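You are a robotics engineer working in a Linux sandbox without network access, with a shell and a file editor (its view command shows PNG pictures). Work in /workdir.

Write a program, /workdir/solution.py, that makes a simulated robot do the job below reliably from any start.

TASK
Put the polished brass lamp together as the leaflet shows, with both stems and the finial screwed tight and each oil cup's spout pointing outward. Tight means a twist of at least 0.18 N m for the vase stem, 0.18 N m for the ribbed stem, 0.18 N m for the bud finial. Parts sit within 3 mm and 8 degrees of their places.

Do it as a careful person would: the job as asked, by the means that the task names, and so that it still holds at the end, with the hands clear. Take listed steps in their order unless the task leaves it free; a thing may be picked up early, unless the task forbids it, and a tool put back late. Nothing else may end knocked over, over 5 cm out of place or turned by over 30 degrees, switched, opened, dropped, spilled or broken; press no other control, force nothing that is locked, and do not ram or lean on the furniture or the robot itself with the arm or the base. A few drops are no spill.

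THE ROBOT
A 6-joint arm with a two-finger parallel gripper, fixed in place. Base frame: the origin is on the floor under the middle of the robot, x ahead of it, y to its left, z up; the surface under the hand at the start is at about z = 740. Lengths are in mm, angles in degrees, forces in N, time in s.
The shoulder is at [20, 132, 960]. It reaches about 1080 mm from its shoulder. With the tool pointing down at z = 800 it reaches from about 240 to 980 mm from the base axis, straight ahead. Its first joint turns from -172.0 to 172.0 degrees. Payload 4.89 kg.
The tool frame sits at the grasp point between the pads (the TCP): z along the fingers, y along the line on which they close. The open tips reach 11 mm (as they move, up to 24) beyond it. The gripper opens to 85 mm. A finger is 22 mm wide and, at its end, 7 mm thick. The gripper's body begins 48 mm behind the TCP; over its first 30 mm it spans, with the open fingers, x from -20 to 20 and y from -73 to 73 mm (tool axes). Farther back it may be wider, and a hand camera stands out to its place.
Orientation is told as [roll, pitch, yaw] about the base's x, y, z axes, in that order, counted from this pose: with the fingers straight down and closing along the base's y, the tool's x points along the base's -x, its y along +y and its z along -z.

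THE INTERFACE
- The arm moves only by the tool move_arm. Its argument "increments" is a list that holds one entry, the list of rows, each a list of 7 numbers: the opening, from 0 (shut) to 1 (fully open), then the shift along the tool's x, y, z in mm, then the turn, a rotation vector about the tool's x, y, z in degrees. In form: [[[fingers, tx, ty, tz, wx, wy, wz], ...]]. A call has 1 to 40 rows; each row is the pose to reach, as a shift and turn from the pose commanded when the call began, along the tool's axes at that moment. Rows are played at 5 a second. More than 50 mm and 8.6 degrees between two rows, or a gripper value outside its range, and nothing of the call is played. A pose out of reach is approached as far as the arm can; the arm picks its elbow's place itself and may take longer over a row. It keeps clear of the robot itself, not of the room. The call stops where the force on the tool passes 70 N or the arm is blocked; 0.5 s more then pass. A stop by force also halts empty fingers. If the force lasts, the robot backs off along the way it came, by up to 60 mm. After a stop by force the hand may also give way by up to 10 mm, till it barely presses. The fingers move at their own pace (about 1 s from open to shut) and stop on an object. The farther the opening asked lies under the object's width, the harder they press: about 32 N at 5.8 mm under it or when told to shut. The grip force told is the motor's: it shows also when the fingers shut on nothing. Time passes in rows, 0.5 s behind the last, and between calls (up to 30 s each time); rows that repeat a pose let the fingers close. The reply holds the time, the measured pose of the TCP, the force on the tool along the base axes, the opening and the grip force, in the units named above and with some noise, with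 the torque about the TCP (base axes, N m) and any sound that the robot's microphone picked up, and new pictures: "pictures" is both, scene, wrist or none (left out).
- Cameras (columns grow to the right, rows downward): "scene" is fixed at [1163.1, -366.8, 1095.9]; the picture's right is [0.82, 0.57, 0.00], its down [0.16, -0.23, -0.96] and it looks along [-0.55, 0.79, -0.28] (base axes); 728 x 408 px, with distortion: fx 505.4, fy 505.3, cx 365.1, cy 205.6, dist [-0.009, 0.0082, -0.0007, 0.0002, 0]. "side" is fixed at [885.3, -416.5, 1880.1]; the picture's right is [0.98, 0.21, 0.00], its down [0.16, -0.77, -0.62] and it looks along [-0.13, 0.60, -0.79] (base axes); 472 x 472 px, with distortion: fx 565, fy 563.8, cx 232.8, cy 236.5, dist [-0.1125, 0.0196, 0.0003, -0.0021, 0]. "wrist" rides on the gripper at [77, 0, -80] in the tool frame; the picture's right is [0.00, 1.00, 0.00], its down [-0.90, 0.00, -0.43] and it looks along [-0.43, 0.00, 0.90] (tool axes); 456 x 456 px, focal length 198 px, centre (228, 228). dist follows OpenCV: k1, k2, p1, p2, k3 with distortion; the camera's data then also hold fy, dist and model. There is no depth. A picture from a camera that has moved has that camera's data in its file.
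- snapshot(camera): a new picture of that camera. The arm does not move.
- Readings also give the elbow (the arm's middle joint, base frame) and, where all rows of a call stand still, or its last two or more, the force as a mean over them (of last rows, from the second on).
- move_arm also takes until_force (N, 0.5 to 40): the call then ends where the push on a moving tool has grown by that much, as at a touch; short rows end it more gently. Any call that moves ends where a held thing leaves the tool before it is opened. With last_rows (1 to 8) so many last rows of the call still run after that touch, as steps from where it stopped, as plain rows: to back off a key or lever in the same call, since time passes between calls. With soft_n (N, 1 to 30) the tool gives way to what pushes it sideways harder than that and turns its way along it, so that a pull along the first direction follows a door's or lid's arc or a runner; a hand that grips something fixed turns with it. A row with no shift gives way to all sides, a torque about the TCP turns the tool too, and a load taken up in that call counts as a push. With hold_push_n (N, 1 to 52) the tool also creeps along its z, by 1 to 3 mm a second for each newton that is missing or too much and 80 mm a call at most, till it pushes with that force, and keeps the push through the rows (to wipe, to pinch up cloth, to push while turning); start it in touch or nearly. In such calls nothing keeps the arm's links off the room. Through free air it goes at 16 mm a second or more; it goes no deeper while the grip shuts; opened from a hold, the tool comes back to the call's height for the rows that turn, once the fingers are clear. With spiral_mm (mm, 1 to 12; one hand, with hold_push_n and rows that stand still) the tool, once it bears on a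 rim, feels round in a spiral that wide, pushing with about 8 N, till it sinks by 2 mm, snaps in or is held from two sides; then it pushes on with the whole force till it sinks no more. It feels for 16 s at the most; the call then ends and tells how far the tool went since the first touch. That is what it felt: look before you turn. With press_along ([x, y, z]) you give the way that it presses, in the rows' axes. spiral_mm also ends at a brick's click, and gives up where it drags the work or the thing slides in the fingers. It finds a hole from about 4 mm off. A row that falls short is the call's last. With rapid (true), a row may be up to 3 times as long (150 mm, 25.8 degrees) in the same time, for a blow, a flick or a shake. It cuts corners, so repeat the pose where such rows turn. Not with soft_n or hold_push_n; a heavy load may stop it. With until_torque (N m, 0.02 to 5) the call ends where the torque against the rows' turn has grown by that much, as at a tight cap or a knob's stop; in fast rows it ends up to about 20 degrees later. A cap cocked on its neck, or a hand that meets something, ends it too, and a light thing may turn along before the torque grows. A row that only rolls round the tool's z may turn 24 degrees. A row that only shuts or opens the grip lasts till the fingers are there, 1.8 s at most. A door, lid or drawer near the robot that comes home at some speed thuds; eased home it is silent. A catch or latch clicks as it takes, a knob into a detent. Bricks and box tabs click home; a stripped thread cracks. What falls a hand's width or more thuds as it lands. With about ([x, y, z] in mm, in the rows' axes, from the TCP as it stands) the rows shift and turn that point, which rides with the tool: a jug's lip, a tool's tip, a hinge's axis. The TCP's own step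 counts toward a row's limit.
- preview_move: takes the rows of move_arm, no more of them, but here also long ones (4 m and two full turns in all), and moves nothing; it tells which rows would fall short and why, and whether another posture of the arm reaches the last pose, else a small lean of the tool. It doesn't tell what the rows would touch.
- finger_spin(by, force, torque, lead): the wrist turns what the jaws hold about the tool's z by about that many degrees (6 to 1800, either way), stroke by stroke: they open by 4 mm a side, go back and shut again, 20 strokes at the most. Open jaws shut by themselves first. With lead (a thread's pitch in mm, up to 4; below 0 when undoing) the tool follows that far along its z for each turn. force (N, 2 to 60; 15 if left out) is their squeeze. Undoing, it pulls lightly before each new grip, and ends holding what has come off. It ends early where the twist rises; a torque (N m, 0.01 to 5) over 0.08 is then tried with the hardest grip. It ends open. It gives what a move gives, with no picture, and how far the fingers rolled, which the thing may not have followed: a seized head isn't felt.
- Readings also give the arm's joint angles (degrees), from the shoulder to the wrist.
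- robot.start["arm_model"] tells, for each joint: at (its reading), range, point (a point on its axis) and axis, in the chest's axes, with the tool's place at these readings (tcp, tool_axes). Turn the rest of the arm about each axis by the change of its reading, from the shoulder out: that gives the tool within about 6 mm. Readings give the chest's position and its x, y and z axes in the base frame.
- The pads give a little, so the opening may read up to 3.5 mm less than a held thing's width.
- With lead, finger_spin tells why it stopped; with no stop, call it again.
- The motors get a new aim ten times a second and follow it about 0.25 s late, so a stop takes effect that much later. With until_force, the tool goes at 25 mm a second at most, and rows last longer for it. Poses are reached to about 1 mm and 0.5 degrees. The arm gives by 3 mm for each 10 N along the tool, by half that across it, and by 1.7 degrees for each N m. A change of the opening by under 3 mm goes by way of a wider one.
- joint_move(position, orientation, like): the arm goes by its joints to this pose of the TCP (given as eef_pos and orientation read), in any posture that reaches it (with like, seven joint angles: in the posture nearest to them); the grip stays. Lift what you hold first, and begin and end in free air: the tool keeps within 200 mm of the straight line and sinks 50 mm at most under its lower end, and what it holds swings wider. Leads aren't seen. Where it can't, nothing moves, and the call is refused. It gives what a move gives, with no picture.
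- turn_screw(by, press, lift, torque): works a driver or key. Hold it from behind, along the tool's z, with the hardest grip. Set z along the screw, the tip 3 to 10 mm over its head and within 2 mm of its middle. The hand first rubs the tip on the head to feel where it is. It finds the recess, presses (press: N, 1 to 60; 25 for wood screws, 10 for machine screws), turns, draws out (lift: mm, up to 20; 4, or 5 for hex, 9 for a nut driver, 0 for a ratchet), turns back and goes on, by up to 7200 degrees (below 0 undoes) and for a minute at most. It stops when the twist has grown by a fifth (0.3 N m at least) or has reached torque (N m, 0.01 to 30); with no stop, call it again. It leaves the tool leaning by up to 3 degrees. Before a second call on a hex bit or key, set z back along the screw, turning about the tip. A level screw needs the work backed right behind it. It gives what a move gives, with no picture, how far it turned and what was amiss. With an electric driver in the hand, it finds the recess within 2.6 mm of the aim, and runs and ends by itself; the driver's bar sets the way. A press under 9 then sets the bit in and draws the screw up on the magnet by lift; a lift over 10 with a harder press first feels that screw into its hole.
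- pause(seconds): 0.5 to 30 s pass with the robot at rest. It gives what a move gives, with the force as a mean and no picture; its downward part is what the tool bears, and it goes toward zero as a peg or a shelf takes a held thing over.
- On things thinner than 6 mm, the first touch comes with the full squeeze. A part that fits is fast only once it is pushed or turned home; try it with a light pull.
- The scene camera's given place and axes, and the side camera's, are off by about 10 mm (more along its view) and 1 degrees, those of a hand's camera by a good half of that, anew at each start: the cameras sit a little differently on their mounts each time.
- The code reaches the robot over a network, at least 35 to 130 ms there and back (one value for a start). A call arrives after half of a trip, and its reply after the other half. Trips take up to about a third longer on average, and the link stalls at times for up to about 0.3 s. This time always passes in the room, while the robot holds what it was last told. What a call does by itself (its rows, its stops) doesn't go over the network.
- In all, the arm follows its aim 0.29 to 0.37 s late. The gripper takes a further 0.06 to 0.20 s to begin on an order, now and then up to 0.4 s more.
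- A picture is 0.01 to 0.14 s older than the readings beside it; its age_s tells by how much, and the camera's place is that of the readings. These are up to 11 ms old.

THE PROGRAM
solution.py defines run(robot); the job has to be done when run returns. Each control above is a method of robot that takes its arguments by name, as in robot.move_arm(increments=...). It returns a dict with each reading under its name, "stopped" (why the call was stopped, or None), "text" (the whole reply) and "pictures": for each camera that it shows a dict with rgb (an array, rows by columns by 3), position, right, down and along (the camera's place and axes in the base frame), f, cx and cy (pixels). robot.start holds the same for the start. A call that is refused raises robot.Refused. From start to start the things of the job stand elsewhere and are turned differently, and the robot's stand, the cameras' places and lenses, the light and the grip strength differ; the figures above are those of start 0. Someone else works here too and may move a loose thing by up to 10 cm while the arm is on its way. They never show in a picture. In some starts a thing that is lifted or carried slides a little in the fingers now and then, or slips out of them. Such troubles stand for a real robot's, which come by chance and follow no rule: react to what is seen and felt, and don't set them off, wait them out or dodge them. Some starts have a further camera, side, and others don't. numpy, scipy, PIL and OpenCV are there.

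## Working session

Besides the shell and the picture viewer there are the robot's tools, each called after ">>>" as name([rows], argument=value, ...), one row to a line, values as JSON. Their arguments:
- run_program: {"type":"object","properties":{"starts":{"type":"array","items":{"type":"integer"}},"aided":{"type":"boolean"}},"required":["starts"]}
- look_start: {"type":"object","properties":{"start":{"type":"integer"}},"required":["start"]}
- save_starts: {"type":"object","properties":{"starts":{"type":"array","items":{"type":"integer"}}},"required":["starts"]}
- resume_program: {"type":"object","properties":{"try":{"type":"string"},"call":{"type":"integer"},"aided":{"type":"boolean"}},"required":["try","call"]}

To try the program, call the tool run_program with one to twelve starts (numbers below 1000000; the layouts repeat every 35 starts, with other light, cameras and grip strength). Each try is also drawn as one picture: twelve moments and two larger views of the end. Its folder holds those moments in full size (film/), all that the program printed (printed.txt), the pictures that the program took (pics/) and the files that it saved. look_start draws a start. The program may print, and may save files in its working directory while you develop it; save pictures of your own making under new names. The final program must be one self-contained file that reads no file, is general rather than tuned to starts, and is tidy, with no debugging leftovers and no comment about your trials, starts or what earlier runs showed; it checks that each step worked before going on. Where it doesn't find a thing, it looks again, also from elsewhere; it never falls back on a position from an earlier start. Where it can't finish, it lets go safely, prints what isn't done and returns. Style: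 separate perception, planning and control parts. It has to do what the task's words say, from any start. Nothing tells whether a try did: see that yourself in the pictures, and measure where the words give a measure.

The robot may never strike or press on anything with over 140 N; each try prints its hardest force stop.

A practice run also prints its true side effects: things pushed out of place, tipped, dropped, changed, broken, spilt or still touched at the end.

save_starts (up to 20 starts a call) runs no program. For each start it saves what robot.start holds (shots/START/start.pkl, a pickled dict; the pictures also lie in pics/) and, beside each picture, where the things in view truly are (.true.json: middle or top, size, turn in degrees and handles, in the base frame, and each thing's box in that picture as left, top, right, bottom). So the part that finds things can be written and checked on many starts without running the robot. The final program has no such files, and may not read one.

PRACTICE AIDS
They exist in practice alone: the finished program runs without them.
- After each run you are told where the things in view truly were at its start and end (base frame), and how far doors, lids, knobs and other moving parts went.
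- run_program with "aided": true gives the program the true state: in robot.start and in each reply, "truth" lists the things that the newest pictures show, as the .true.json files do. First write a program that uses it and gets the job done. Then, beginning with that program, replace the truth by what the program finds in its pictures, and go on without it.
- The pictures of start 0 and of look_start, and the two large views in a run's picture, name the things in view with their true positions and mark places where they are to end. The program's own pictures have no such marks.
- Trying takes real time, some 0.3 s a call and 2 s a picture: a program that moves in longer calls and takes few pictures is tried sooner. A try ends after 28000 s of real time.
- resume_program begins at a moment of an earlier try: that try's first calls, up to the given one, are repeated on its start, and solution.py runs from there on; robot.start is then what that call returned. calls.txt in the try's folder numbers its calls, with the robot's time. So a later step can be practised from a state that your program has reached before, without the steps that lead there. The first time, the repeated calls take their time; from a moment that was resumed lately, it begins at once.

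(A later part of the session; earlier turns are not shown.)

```bash
cd /workdir && ls && wc -l src/*.py dev/*.py && cat build.sh && cat src/00_head.py
```

```text
build.sh
dev
pics
runs
shots
solution.py
src
start0
tmp
tools
   293 src/00_head.py
   376 src/10_perception.py
   509 src/20_planning.py
   108 src/30_control.py
   453 src/40_job.py
    43 dev/base.py
    28 dev/cal1.py
   106 dev/debug.py
    26 dev/ex1.py
    34 dev/ex2.py
    49 dev/ex3.py
    70 dev/ex4.py
    52 dev/ex5.py
     7 dev/fit2.py
    31 dev/lib.py
    75 dev/shapefit.py
    17 dev/t_kin.py
    20 dev/unw.py
    49 dev/vis.py
    49 dev/x_drop.py
    26 dev/x_probe.py
     3 dev/x_survey.py
    34 dev/x_tip.py
     4 dev/x_trace.py
  2462 total
#!/bin/bash
# build.sh [dev [extra file]]
cd /workdir
python - "$@" <<'PY'
import sys,glob
s='\n\n\n'.join(open(f).read().strip('\n') for f in sorted(glob.glob('src/*.py')))+'\n'
if len(sys.argv)>1:
    s+=open('dev/debug.py').read()
    for f in sys.argv[2:]: s+=open(f).read()
open('solution.py','w').write(s)
compile(s,'solution.py','exec')
PY
"""Puts the brass lamp together as its leaflet shows.

Order of the leaflet: foot, drip plate, large bead, vase stem, five-armed ring, ribbed stem,
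five oil cups, lipped bowl, small bead, bud finial.

The file has five parts: shapes, perception, planning, control, and the job itself.
Lengths are in mm, angles in degrees, forces in N and torques in N m.
"""
import itertools
import re
from dataclasses import dataclass
from functools import cached_property
from typing import NamedTuple

import cv2
import numpy as np
from scipy import ndimage, sparse
from scipy.sparse.csgraph import dijkstra
from scipy.spatial import cKDTree
from scipy.spatial.transform import Rotation

TABLE = 740.0
UP = np.array([0.0, 0.0, 1.0])


class Setback(Exception):
    """A step did not work; the job looks again and repeats it."""


# ======================================================================================
# Shapes
# ======================================================================================

def wrap(angle, period=360.0):
    return (angle + period / 2) % period - period / 2


def heading(angle):
    angle = np.radians(angle)
    return np.stack([np.cos(angle), np.sin(angle), np.zeros_like(angle)], -1)


def bearing(vector):
    return np.degrees(np.arctan2(vector[..., 1], vector[..., 0]))


def rotation(vector):
    return Rotation.from_rotvec(vector, degrees=True).as_matrix()


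def unit(vector):
    return vector / np.linalg.norm(vector, axis=-1, keepdims=True)


def flat_distance(a, b):
    return np.hypot(a[..., 0] - b[..., 0], a[..., 1] - b[..., 1])


def combinations(*choices):
    """Every combination of the choices, as one flat array for each."""
    return [grid.ravel() for grid in np.meshgrid(*choices, indexing="ij")]


class Pose(NamedTuple):
    """A place p and axes R (columns) in the base frame; both may be stacks of many."""
    p: np.ndarray
    R: np.ndarray

    @staticmethod
    def upright(place, yaw=0.0, height=0.0):
        return Pose(np.array([place[0], place[1], TABLE + height]), rotation(UP * yaw))

    @property
    def yaw(self):
        return bearing(self.R[..., 0])

    @property
    def tilt(self):
        return np.degrees(np.arccos(np.clip(self.R[..., 2, 2], -1, 1)))

    def apply(self, points):
        return self.p[..., None, :] + points @ np.swapaxes(self.R, -1, -2)

    def then(self, other):
        return Pose(self.p + (self.R @ other.p[..., None])[..., 0], self.R @ other.R)

    def inverse(self):
        return Pose(-self.p @ self.R, self.R.T)

    def shifted(self, shift):
        return Pose(self.p + shift, self.R)

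    def raised(self, height):
        return self.shifted(UP * height)

    def at(self, index):
        return Pose(self.p[index], self.R[index])


def stacked(poses):
    return Pose(np.array([pose.p for pose in poses]), np.array([pose.R for pose in poses]))


def circle(radius, z, x=0.0):
    count = 96 if radius > 45 else 40 if radius > 5 else 20
    return heading(np.arange(count) * 360.0 / count) * radius + [x, 0.0, z]


def lathe(*profile, x=0.0):
    """The convex pieces of a turned body with this (radius, height) profile."""
    return [np.r_[circle(*low, x), circle(*high, x)] for low, high in zip(profile, profile[1:])]


def rod(bottom, top):
    return lathe((3.35, bottom), (3.35, top - 0.6), (2.8, top))


def spout(rim, height, half_angle, root, tip, tip_radius):
    """A lip drawn out of a bowl's rim along +x; root is (radius, height) of its lowest point."""
    edge = np.r_[heading(np.array([-half_angle, half_angle])) * rim,
                 heading(np.linspace(-55, 55, 9)) * tip_radius + [tip - tip_radius, 0, 0]]
    return [np.r_[edge + UP * height, edge + UP * (height - 1), [[root[0], 0, root[1]]]]]


def five_times(pieces):
    return [piece @ rotation(UP * 72.0 * k).T for k in range(5) for piece in pieces]


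def slab(*sections):
    """A convex piece through level rectangles, each given as (x0, x1, y0, y1, z)."""
    return [np.array([(x, y, z) for x0, x1, y0, y1, z in sections
                      for x in (x0, x1) for y in (y0, y1)], float)]


@dataclass(frozen=True, eq=False)
class Kind:
    """A kind of part. Its frame has the origin in the middle of its underside, z up."""
    name: str
    pieces: list        # convex point sets whose union is the part
    steps: tuple        # (radius, top) of a stack of cylinders that encloses it
    width: float        # its width between the pads
    tip: float          # the height of the fingertips in a grasp
    waist: float        # the height at which the pads bear on it
    seat: float = 0.0   # the height of its underside in the finished lamp
    entry: float = 0.0  # the height of the rod's or peg's top that it is lowered onto
    period: float = 0.0  # the turn after which it looks the same; 0 for a round part
    rests: tuple = ()   # the tilts in which it may come to lie after a fall
    screwed: bool = False

    @property
    def radius(self):
        return max(radius for radius, _ in self.steps)

    @property
    def height(self):
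        return self.steps[-1][1]

    @cached_property
    def points(self):
        return np.concatenate(self.pieces)

    def cylinders(self, pose):
        """Upright cylinders (x, y, radius, bottom, top) that enclose it, for each of the poses."""
        radii, tops = np.array(self.steps, float).T
        half = np.diff(tops, prepend=0.0) / 2
        x, y, z = np.moveaxis(pose.apply(UP * (tops - half)[:, None]), -1, 0)
        lean = np.radians(pose.tilt)[..., None]
        rise = half * np.abs(np.cos(lean)) + radii * np.sin(lean)
        return np.stack([x, y, np.minimum(radii + half * np.sin(lean), np.hypot(radii, half)),
                         z - rise, z + rise], -1)


PEG_CIRCLE = 66.0
CUP_FOOT = 22.0
PITCH = 1.25
THREAD = 5.0

FOOT = Kind("lamp foot",
            lathe((72, 0), (72, 5.3), (65, 8), (63.6, 12), (50, 18), (30, 24), (22, 28), (24, 30),
                  (24, 32)) + rod(32, 79),
            ((72, 12), (62, 20), (44, 26), (24, 32), (4, 79)), width=7, tip=35, waist=45)
PLATE = Kind("drip plate", lathe((40, 0), (75.2, 9.2)) + lathe((15, 0), (15, 21), (14, 22)),
             ((76, 10), (15, 22)), width=29.5, tip=7, waist=15, seat=32, entry=79)
LARGE_BEAD = Kind("large bead",
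                  lathe((11, 0), (18.5, 2.5), (21.7, 5.3), (22.1, 7.5), (21.7, 9.7), (18.5, 12.8),
                        (11, 15)),
                  ((22, 15),), width=43, tip=2, waist=7.5, seat=54, entry=79, rests=(90,))
VASE = Kind("vase stem",
            lathe((11.5, 0), (17.5, 6), (18, 12), (17.3, 17), (9.7, 36), (9.9, 42.3), (15.7, 46),
                  (16, 50)) + rod(50, 82),
            ((18, 50), (4, 82)), width=36, tip=11.2, waist=12, seat=69, entry=79, rests=(93,),
            screwed=True)
RING = Kind("five-armed ring",
            lathe((13.5, 0), (13.5, 22)) + five_times(
                slab((8, 9, -5.2, 5.2, 0), (8, 9, -5.2, 5.2, 6), (60, 61, -2.6, 2.6, 0),
                     (60, 61, -2.6, 2.6, 6))
                + lathe((11.2, 0), (11.2, 6), x=PEG_CIRCLE)
                + lathe((3.4, 6), (3.4, 15), x=PEG_CIRCLE)),
            ((78, 15), (14, 22)), width=27, tip=8.5, waist=15, seat=119, entry=151, period=72)
RIBBED = Kind("ribbed stem",
              lathe((11, 0), (15, 5), (12, 9), (15, 15), (12, 19), (15, 25), (12, 30), (15, 35),
                    (12, 40), (15.2, 45)) + rod(45, 90),
              ((15, 45), (4, 90)), width=29, tip=21, waist=33, seat=141, entry=151, rests=(90,),
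              screwed=True)
CUP = Kind("oil cup",
           lathe((10, 0), (11, 3), (8.4, 7), (8.3, 11), (15.3, 14), (19.5, 18), (22, 25), (22.3, 28))
           + spout(22.3, 28, 38.5, (14, 14), 31.3, 7.2),
           ((12, 11), (31, 28)), width=44, tip=14, waist=25, seat=125, entry=134, period=360,
           rests=(61, 180))
BOWL = Kind("lipped bowl",
            lathe((22, 0), (32, 5), (40, 12), (40, 13.3)) + lathe((11, 0), (11, 24))
            + five_times(spout(40, 13.3, 11, (30, 6), 44.8, 2.7)),
            ((45, 14), (11, 24)), width=22, tip=9, waist=17, seat=186, entry=231, period=72)
SMALL_BEAD = Kind("small bead",
                  lathe((8.5, 0), (13.3, 1.8), (15.6, 4.3), (15.9, 6), (15.6, 7.7), (13.3, 10.2),
                        (8.5, 12)),
                  ((16, 12),), width=31, tip=1.8, waist=6, seat=210, entry=231, rests=(90,))
FINIAL = Kind("bud finial",
              lathe((9, 0), (9, 3), (12.8, 9.5), (14.5, 16), (13.5, 21), (8.8, 29), (3.5, 37),
                    (1.2, 43.5)),
              ((15, 28), (9, 44)), width=28, tip=5, waist=16, seat=222, entry=231, rests=(72, 110),
              screwed=True)

ORDER = (FOOT, PLATE, LARGE_BEAD, VASE, RING, RIBBED, *[CUP] * 5, BOWL, SMALL_BEAD, FINIAL)


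@dataclass(eq=False)
class Part:
    kind: Kind
    pose: Pose

    @staticmethod
    def resting(kind, place, axes):
        """The part on the table with these axes, its waist over place."""
        x, y, _ = place - axes[:, 2] * kind.waist
        return Part(kind, Pose(np.array([x, y, TABLE - (kind.points @ axes[2]).min()]), axes))

    @property
    def tipped(self):
        return self.pose.tilt > 25

    def pieces(self):
        return [self.pose.apply(piece) for piece in self.kind.pieces]

    def middle(self):
        return self.pose.p + self.pose.R[:, 2] * self.kind.waist


def joined(parts):
    """The parts of the lamp as one part, in the frame of the first."""
    base = parts[0].pose
    pieces = [base.inverse().apply(piece) for part in parts for piece in part.pieces()]
    points = np.concatenate(pieces)
    steps = ((np.hypot(*points[:, :2].T).max(), points[:, 2].max()),)
    period = 72 if any(part.kind is RING for part in parts) else 0
    return Part(Kind("lamp", pieces, steps, FOOT.width, FOOT.tip, FOOT.waist, period=period), base)


class Leaflet(NamedTuple):
    """The leaning board: the middle of its lower edge, with x toward its back."""
    pose: Pose
    HALF_WIDTH, HEIGHT, LEAN = 218.0, 268.0, 30.0

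    def corners(self, margin):
        side, back = self.HALF_WIDTH + margin, self.HEIGHT * np.tan(np.radians(self.LEAN))
        return self.pose.apply(np.array([(x, y, z) for y in (-side, side) for x, z in (
            (-margin / 2, 0), (back + 60, 0), (back, self.HEIGHT + margin))]))

    def distance(self, points):
        back, side, up = np.moveaxis((points - self.pose.p) @ self.pose.R, -1, 0)
        lean = np.radians(self.LEAN)
        return np.maximum.reduce([up * np.sin(lean) - back * np.cos(lean),
                                  np.abs(side) - self.HALF_WIDTH, up - self.HEIGHT])


OPEN = 85.0


def tip_reach(opening):
    """How far the fingertips stand out beyond the TCP; they swing on links 57 mm long."""
    return np.sqrt(57.15 ** 2 - (opening / 2 - 4.93) ** 2) - 32.45


def hand_pieces(opening):
    """The convex pieces of the gripper that its camera sees, in the tool frame."""
    gap, tip = opening / 2, tip_reach(opening)
    knuckle = (-14, 14, gap - 1, gap + 26, tip - 38)
    finger = (slab((-11.5, 11.5, gap, gap + 9, tip), knuckle)
              + slab(knuckle, (-20, 20, 5, 76, -48)))
    return (finger + [piece * [1, -1, 1] for piece in finger]
            + slab((-20, 20, -76, 76, -48), (-20, 30, -76, 76, -78)))
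```

```bash
cd /workdir && cat src/10_perception.py
```

```text
# ======================================================================================
# Perception
# ======================================================================================

def disc(radius):
    return cv2.getStructuringElement(cv2.MORPH_ELLIPSE, (2 * radius + 1, 2 * radius + 1))


def grown(mask, radius):
    return cv2.dilate(mask.astype(np.uint8), disc(radius)) > 0


def sample(image, pixels):
    pixels = pixels.astype(np.float32)
    return cv2.remap(image, pixels[..., 0], pixels[..., 1], cv2.INTER_LINEAR,
                     borderMode=cv2.BORDER_REPLICATE)


class View:
    """A picture of the hand camera. mount corrects the camera's stated place and axes."""

    def __init__(self, picture, hand, opening, mount):
        self.hand, self.opening = hand, opening
        left, _, right = np.linalg.svd(np.array([picture[k] for k in ("right", "down", "along")]).T)
        self.stated = Pose(np.array(picture["position"], float), left @ right)
        self.focal = picture["f"]
        self.centre = np.array([picture["cx"], picture["cy"]]) - 0.5
        self.image = picture["rgb"].astype(np.float32)
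        self.size = np.array(self.image.shape[1::-1])
        red, green, blue = np.moveaxis(cv2.GaussianBlur(self.image, (0, 0), 0.6), -1, 0)
        self.yellow = (red + green - 2 * blue) / (red + green + 2 * blue + 16)
        self.brass = np.maximum(np.clip((self.yellow - 0.12) / 0.3, 0, 1),
                                np.clip((red - 190) / 40, 0, 1))
        self.cloth = ((green - red) / (green + red + 20) > 0.06) & (self.yellow < 0.12)
        self.set_mount(mount)

    def set_mount(self, mount):
        self.camera = self.stated.then(Pose(mount[:3], rotation(mount[3:])))
        hand = self.silhouette([self.hand.apply(piece) for piece in hand_pieces(self.opening)])
        self.blind = grown(hand, 3 if mount.any() else 16)

    def depth(self, points):
        return (points - self.camera.p) @ self.camera.R[:, 2]

    def project(self, points):
        local = (points - self.camera.p) @ self.camera.R
        return local[..., :2] / np.maximum(local[..., 2:], 5.0) * self.focal + self.centre

    def on_level(self, pixels, z):
        """Where the rays through these pixels meet the level z (far away if they don't)."""
        rays = np.concatenate([(pixels - self.centre) / self.focal,
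                               np.ones_like(pixels[..., :1])], -1) @ self.camera.R.T
        return self.camera.p + rays * (z - self.camera.p[2]) / np.minimum(rays[..., 2:], -1e-2)

    def lookup(self, mask, pixels, border=0):
        """The mask's values at these pixels, False outside the picture."""
        inside = ((pixels > border) & (pixels < self.size - 1 - border)).all(-1)
        index = np.where(inside[..., None], np.round(pixels), 0).astype(int)
        return inside & mask[index[..., 1], index[..., 0]]

    def scale(self, point):
        """Millimetres per pixel at that point."""
        return max(self.depth(point), 5.0) / self.focal

    def slant(self, point):
        """The angle from the vertical under which that point is seen."""
        return np.degrees(np.arccos(unit(self.camera.p - point)[2]))

    def silhouette(self, pieces, zoom=1):
        mask = np.zeros(self.size[::-1] * zoom, np.uint8)
        for piece in pieces:
            hull = cv2.convexHull(np.clip(self.project(piece), -4e3, 4e3).astype(np.float32))
            cv2.fillConvexPoly(mask, np.round(hull * zoom * 16).astype(np.int32), 1, shift=4)
        return mask > 0

    def cover(self, parts, margin):
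        """The pixels that these parts take up."""
        return grown(self.silhouette([piece for part in parts if self.depth(part.pose.p) > 20
                                      for piece in part.pieces()]), margin)

    def outline(self, pieces):
        """Points on the rim of the pieces' silhouette, with their outward normals in the picture."""
        points, normals = [], []
        for piece in pieces:
            pixels = self.project(piece)
            start = cv2.convexHull(pixels.astype(np.float32), returnPoints=False)[:, 0]
            end = np.roll(start, -1)
            side = pixels[end] - pixels[start]
            length = np.hypot(*side.T) + 1e-9
            run = np.r_[0, np.cumsum(length)]
            marks = np.arange(0.75, min(run[-1], 3000), 1.5)
            k = np.searchsorted(run, marks) - 1
            share = ((marks - run[k]) / length[k])[:, None]
            points.append(piece[start[k]] * (1 - share) + piece[end[k]] * share)
            normals.append(np.c_[side[k, 1], -side[k, 0]] / length[k, None])
        points, normals = np.concatenate(points), np.concatenate(normals)
        beyond = np.round((self.project(points) + 0.55 * normals) * 3).astype(int)
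        inside = ((beyond >= 0) & (beyond < self.size * 3)).all(1)
        inside[inside] = ~self.silhouette(pieces, 3)[beyond[inside, 1], beyond[inside, 0]]
        return points[inside], normals[inside]

    def edge_offsets(self, pixels, normals, reach):
        """How far along each normal brass ends, in pixels, and whether such an edge was found."""
        steps = np.arange(-reach - 3, reach + 3.01, 0.25)
        probes = pixels[:, None] + normals[:, None] * steps[:, None]
        rows = np.arange(len(pixels))[:, None]
        total = np.cumsum(sample(self.brass, probes), 1)
        drop = (2 * total[:, 12:-12] - total[:, :-24] - total[:, 24:]) / 12
        coarse = np.argmax(drop - 0.1 * np.abs(steps[12:-12]) / reach, 1)[:, None]
        colours = sample(self.image, probes)
        slope = np.pad(np.linalg.norm(colours[:, 4:] - colours[:, :-4], axis=2), ((0, 0), (2, 2)))
        near = np.arange(-7, 6)
        peak = np.argmax(slope[rows, coarse + 12 + near] * np.exp(-((near + 1) / 6.8) ** 2), 1)
        around = coarse + 12 + near[peak][:, None] + np.arange(-4, 5)
        weight = slope[rows, around]
        weight = np.maximum(weight - 0.5 * weight.max(1, keepdims=True), 0) + 1e-9
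        return (weight * steps[around]).sum(1) / weight.sum(1), drop[rows, coarse][:, 0] > 0.45


def edge_terms(view, pieces, hidden, pivot, reach):
    """Offsets between the model's outline and the picture's edges, and their gradients.

    The gradients are for a shift (mm) and a turn (degrees) of the model about the pivot,
    and for the same of the camera on its mount. Also gives the count of points tried.
    """
    points, normals = view.outline(pieces)
    pixels = view.project(points)
    clear = view.lookup(~hidden, pixels, 4) & view.lookup(~hidden, pixels + 3 * normals)
    if not clear.any():
        return np.zeros(0), np.zeros((0, 12)), 0
    points, normals, pixels = points[clear], normals[clear], pixels[clear]
    offsets, found = view.edge_offsets(pixels, normals, reach)
    local = (points - view.camera.p) @ view.camera.R
    slope = np.c_[normals, -(normals * local[:, :2]).sum(1) / local[:, 2]] * view.focal / local[:, 2:]
    shift = slope @ view.camera.R.T
    gradient = np.c_[shift, np.radians(np.cross(points - pivot, shift)),
                     -slope, -np.radians(np.cross(local, slope))]
    return offsets[found], gradient[found], len(points)


class Fit(NamedTuple):
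    pose: Pose
    support: float   # the share of the visible outline that lies on an edge
    count: int       # the points of the outline that were visible
    mount: np.ndarray


def freedom_of(part):
    """As columns, the expected spread of the shifts and turns that are open to the part."""
    if not part.tipped:
        return np.diag([30, 30, 0, 0, 0, 40 if part.kind.period else 0])
    axis = part.pose.R[:, 2]
    turns = np.array([40 * UP, (40 if part.kind.period else 0) * axis, 6 * heading(bearing(axis) + 90)])
    return np.block([[np.diag([30, 30, 0]), np.zeros((3, 3))], [np.zeros((3, 3)), turns.T]])


def fit_outline(part, views, others=(), reaches=(10, 5, 3, 2, 2), mount=None):
    """Moves the part's model until its outline lies on the edges in the views.

    With a mount given, that is fitted too.
    """
    freedom = freedom_of(part)
    basis = np.zeros((12, freedom.shape[1] + 6))
    basis[:6, :-6] = freedom
    if mount is not None:
        basis[6:, -6:] = np.diag([6, 6, 6, 0.7, 0.7, 0.7])
    hidden = [view.blind | view.cover(others, 2) for view in views]
    pose, moved = part.pose, np.zeros(basis.shape[1])
    for reach in (*reaches, None):
        model = Part(part.kind, pose)
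        terms = [edge_terms(view, model.pieces(), mask, model.middle(), reach or 2)
                 for view, mask in zip(views, hidden)]
        offsets = np.concatenate([term[0] for term in terms])
        count = sum(term[2] for term in terms)
        if reach is None:
            return Fit(pose, np.sum(np.abs(offsets) < 1.0) / max(count, 1), count, mount)
        gradient = np.concatenate([term[1] for term in terms]) @ basis
        weighted = gradient / (1 + (offsets[:, None] / max(0.5, reach / 2.5)) ** 2)
        step = np.linalg.solve(weighted.T @ gradient + np.eye(len(moved)),
                               weighted.T @ offsets - moved)
        moved += step
        change = basis @ step
        turn = rotation(change[3:6])
        pose = Pose(model.middle() + change[:3] + turn @ (pose.p - model.middle()), turn @ pose.R)
        if part.tipped:
            pose = Part.resting(part.kind, Part(part.kind, pose).middle(), pose.R).pose
        if mount is not None:
            mount = mount + change[6:]
            for view in views:
                view.set_mount(mount)


class TableMap:
    """Where the green table top is, and where the leaflet stands on it."""
    CELL, SPAN = 5.0, 1400.0

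    def __init__(self):
        axis = np.arange(-self.SPAN, self.SPAN + 1, self.CELL)
        self.cells = np.stack([*np.meshgrid(axis, axis), np.full((len(axis),) * 2, TABLE)], -1)
        self.cloth = np.zeros(self.cells.shape[:2], bool)
        self.inset = np.zeros(self.cells.shape[:2], np.float32)
        self.leaflet = None

    def add(self, view):
        near = (view.depth(self.cells) > 50) & (flat_distance(self.cells, view.camera.p) < 900)
        cloth = cv2.morphologyEx((view.cloth & ~view.blind).astype(np.uint8), cv2.MORPH_OPEN, disc(2))
        self.cloth |= near & view.lookup(cloth > 0, view.project(self.cells))

    def top(self):
        """The largest stretch of cloth."""
        labels, _ = ndimage.label(self.cloth)
        return self.cloth & (labels == np.argmax(np.bincount(labels[self.cloth], minlength=2)))

    def finish(self):
        top = self.top()
        if top.sum() * self.CELL ** 2 < 1e5:
            raise Setback("the table was not seen")
        area = np.zeros(top.shape, np.uint8)
        cv2.fillConvexPoly(area, cv2.convexHull(cv2.findNonZero(top.astype(np.uint8))), 1)
        self.inset = cv2.distanceTransform(area, cv2.DIST_L2, 5) * self.CELL
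        self.leaflet = self.find_leaflet(top.astype(np.float32))

    def find_leaflet(self, top):
        """The leaflet's lower edge is a straight notch of its width in the cloth."""
        half, middle = int(Leaflet.HALF_WIDTH / self.CELL), (len(top) - 1) / 2
        notch = np.zeros((2 * half + 21, 17), np.float32)
        notch[10:-10, 4:8] = 1 / notch[10:-10, 4:8].size
        notch[10:-10, 9:] = -2 / notch[10:-10, 9:].size
        notch[:8, 9:14] = notch[-8:, 9:14] = 0.5 / 40
        best, outward = (0.0, None), bearing(self.cells[top > 0].mean(0))
        for yaw in outward + np.arange(-70, 70.1, 1.5):
            turned = cv2.warpAffine(top, cv2.getRotationMatrix2D((middle, middle), yaw, 1), top.shape)
            _, score, _, (column, row) = cv2.minMaxLoc(cv2.filter2D(turned, -1, notch))
            if score > best[0]:
                best = score, Pose.upright(rotation(UP * yaw) @ self.cells[row, column], yaw)
        if best[0] < 1.25:
            raise Setback("the leaflet was not found")
        return Leaflet(best[1])

    def edge_distance(self, points):
        """How far inside the table's edge these points are."""
        index = np.clip(np.round((points[..., :2] + self.SPAN) / self.CELL), 0, len(self.inset) - 1)
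        return self.inset[index[..., 1].astype(int), index[..., 0].astype(int)]

    def backdrop(self, view):
        """The pixels whose rays end on the open table."""
        pixels = np.stack(np.meshgrid(*map(np.arange, view.size)), -1).astype(float)
        ground = view.on_level(pixels, TABLE)
        return ((self.edge_distance(ground) > 10) & (flat_distance(ground, view.camera.p) < 700)
                & ~view.silhouette([self.leaflet.corners(10)]))


class Blob(NamedTuple):
    view: View
    mask: np.ndarray
    usable: np.ndarray  # the pixels in which a new part could show
    place: np.ndarray
    whole: bool


def centroid(mask):
    moments = cv2.moments(mask.view(np.uint8), True)
    return np.array([moments["m10"], moments["m01"]]) / max(moments["m00"], 1)


def halves(mask):
    """The mask cut in two across its longest extent, in case it shows two parts that touch."""
    pixels = np.argwhere(mask)
    offsets = pixels - pixels.mean(0)
    first = np.zeros_like(mask)
    first[tuple(pixels[offsets @ np.linalg.eigh(offsets.T @ offsets)[1][:, 1] > 0].T)] = True
    return first, mask & ~first


def find_blobs(view, table, known, margin=5, split=False):
    """Patches of brass on the table that the known parts do not explain."""
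    usable = table.backdrop(view) & ~view.blind & ~view.cover(known, margin)
    edge = ~ndimage.binary_erosion(usable, iterations=2)
    labels, _ = ndimage.label((view.brass > 0.5) & usable, np.ones((3, 3)))
    blobs = []
    for label in np.flatnonzero(np.bincount(labels.ravel())[1:] >= 25) + 1:
        patch = ndimage.binary_fill_holes(labels == label)
        for mask in (patch, *(halves(patch) if split else ())):
            place = view.on_level(centroid(mask), TABLE + 14)
            if mask.sum() * view.scale(place) ** 2 > 200 and np.percentile(view.yellow[mask], 90) > 0.36:
                blobs.append(Blob(view, mask, usable & (mask | ~patch), place,
                                  (mask & edge).sum() < 0.03 * mask.sum()))
    return blobs


def overlap(first, second):
    return np.count_nonzero(first & second) / max(np.count_nonzero(first | second), 1)


def centred_on(part, blob):
    """The part slid over the table until what shows of it has the blob's centroid."""
    for _ in range(1 if blob.whole else 3):
        shape = blob.view.silhouette(part.pieces()) & (blob.whole | blob.usable)
        if shape.any():
            ends = blob.view.on_level(np.array([centroid(blob.mask), centroid(shape)]), part.middle()[2])
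            part = Part(part.kind, part.pose.shifted(ends[0] - ends[1]))
    return part


def attitudes(kind, tilt):
    """A spread of the axes that a part can have when it rests with this tilt."""
    directions = np.arange(0.0, 360.0, 20.0) if tilt % 180 else [0.0]
    rolls = np.linspace(0, kind.period, 6 if tilt % 180 else 12, endpoint=False) if kind.period else [0.0]
    return [rotation(UP * direction) @ rotation([0, tilt, 0]) @ rotation(UP * roll)
            for direction in directions for roll in rolls]


def match_blob(kind, blob, tilt=0):
    """The pose in which a part of this kind and tilt best fills the blob, or None if it can't."""
    def shape(part):
        return blob.view.silhouette(part.pieces()) & blob.usable

    choices = attitudes(kind, tilt)
    part = centred_on(Part.resting(kind, blob.place, choices[0]), blob)
    if not 0.5 < shape(part).sum() / blob.mask.sum() < 2.0:
        return None
    parts = [centred_on(Part.resting(kind, part.middle(), axes), blob) for axes in choices]
    fillings = [overlap(shape(part), blob.mask) for part in parts]
    return parts[np.argmax(fillings)] if max(fillings) > (0.6 if tilt else 0.45) else None


def agreement(part, views, others=()):
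    """How well the part's silhouette matches the brass around it, over all views that show it."""
    scores, weights = [], []
    for view in views:
        if view.depth(part.middle()) < 40 or not view.lookup(~view.blind, view.project(part.middle()), 5):
            continue
        scale = view.scale(part.middle())
        shape = view.silhouette(part.pieces())
        window = grown(shape, int(np.clip(8 / scale, 3, 14))) & ~view.blind & ~view.cover(others, 1)
        if (shape & window).sum() > 0.4 * shape.sum():
            scores.append(overlap(shape & window, (view.brass > 0.5) & window))
            weights.append(1 / scale)
    return np.average(scores, weights=weights) if scores else 0.0


def guess_parts(view, table, wanted, known, fallen=True, split=False):
    """For each near blob in the view, the parts of the wanted kinds that it might be."""
    guesses = [match_blob(kind, blob, tilt) for blob in find_blobs(view, table, known, split=split)
               if view.scale(blob.place) < 1.8 for kind in dict.fromkeys(wanted)
               for tilt in (0, *(kind.rests if fallen else ()))]
    return [Part(part.kind, fit_outline(part, [view], known, reaches=(4, 2, 2)).pose)
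            for part in guesses if part is not None]


def choose_parts(guesses, views, wanted, known):
    """The guesses that agree best with the views, no more of a kind than are wanted."""
    parts, wanted = [], list(wanted)
    scores = [agreement(part, views, known) - 0.03 * part.tipped for part in guesses]
    for k in np.argsort(scores)[::-1]:
        part = guesses[k]
        apart = all(flat_distance(part.middle(), other.middle()) > 0.6 * (part.kind.radius + other.kind.radius)
                    for other in parts)
        if scores[k] > 0.6 and apart and part.kind in wanted:
            wanted.remove(part.kind)
            parts.append(part)
    return parts


def fit_mount(place, views):
    """The correction of the camera's mount, from views of the foot or the drip plate at place."""
    fits = []
    for kind in (FOOT, PLATE):
        for view in views:
            view.set_mount(np.zeros(6))
        fits.append(fit_outline(Part(kind, Pose.upright(place)), views, mount=np.zeros(6),
                                reaches=(24, 16, 10, 6, 3, 2, 2, 2)))
    best = max(fits, key=lambda fit: fit.support)
    if best.support < 0.7:
        raise Setback("the hand camera could not be calibrated")
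    return best
```

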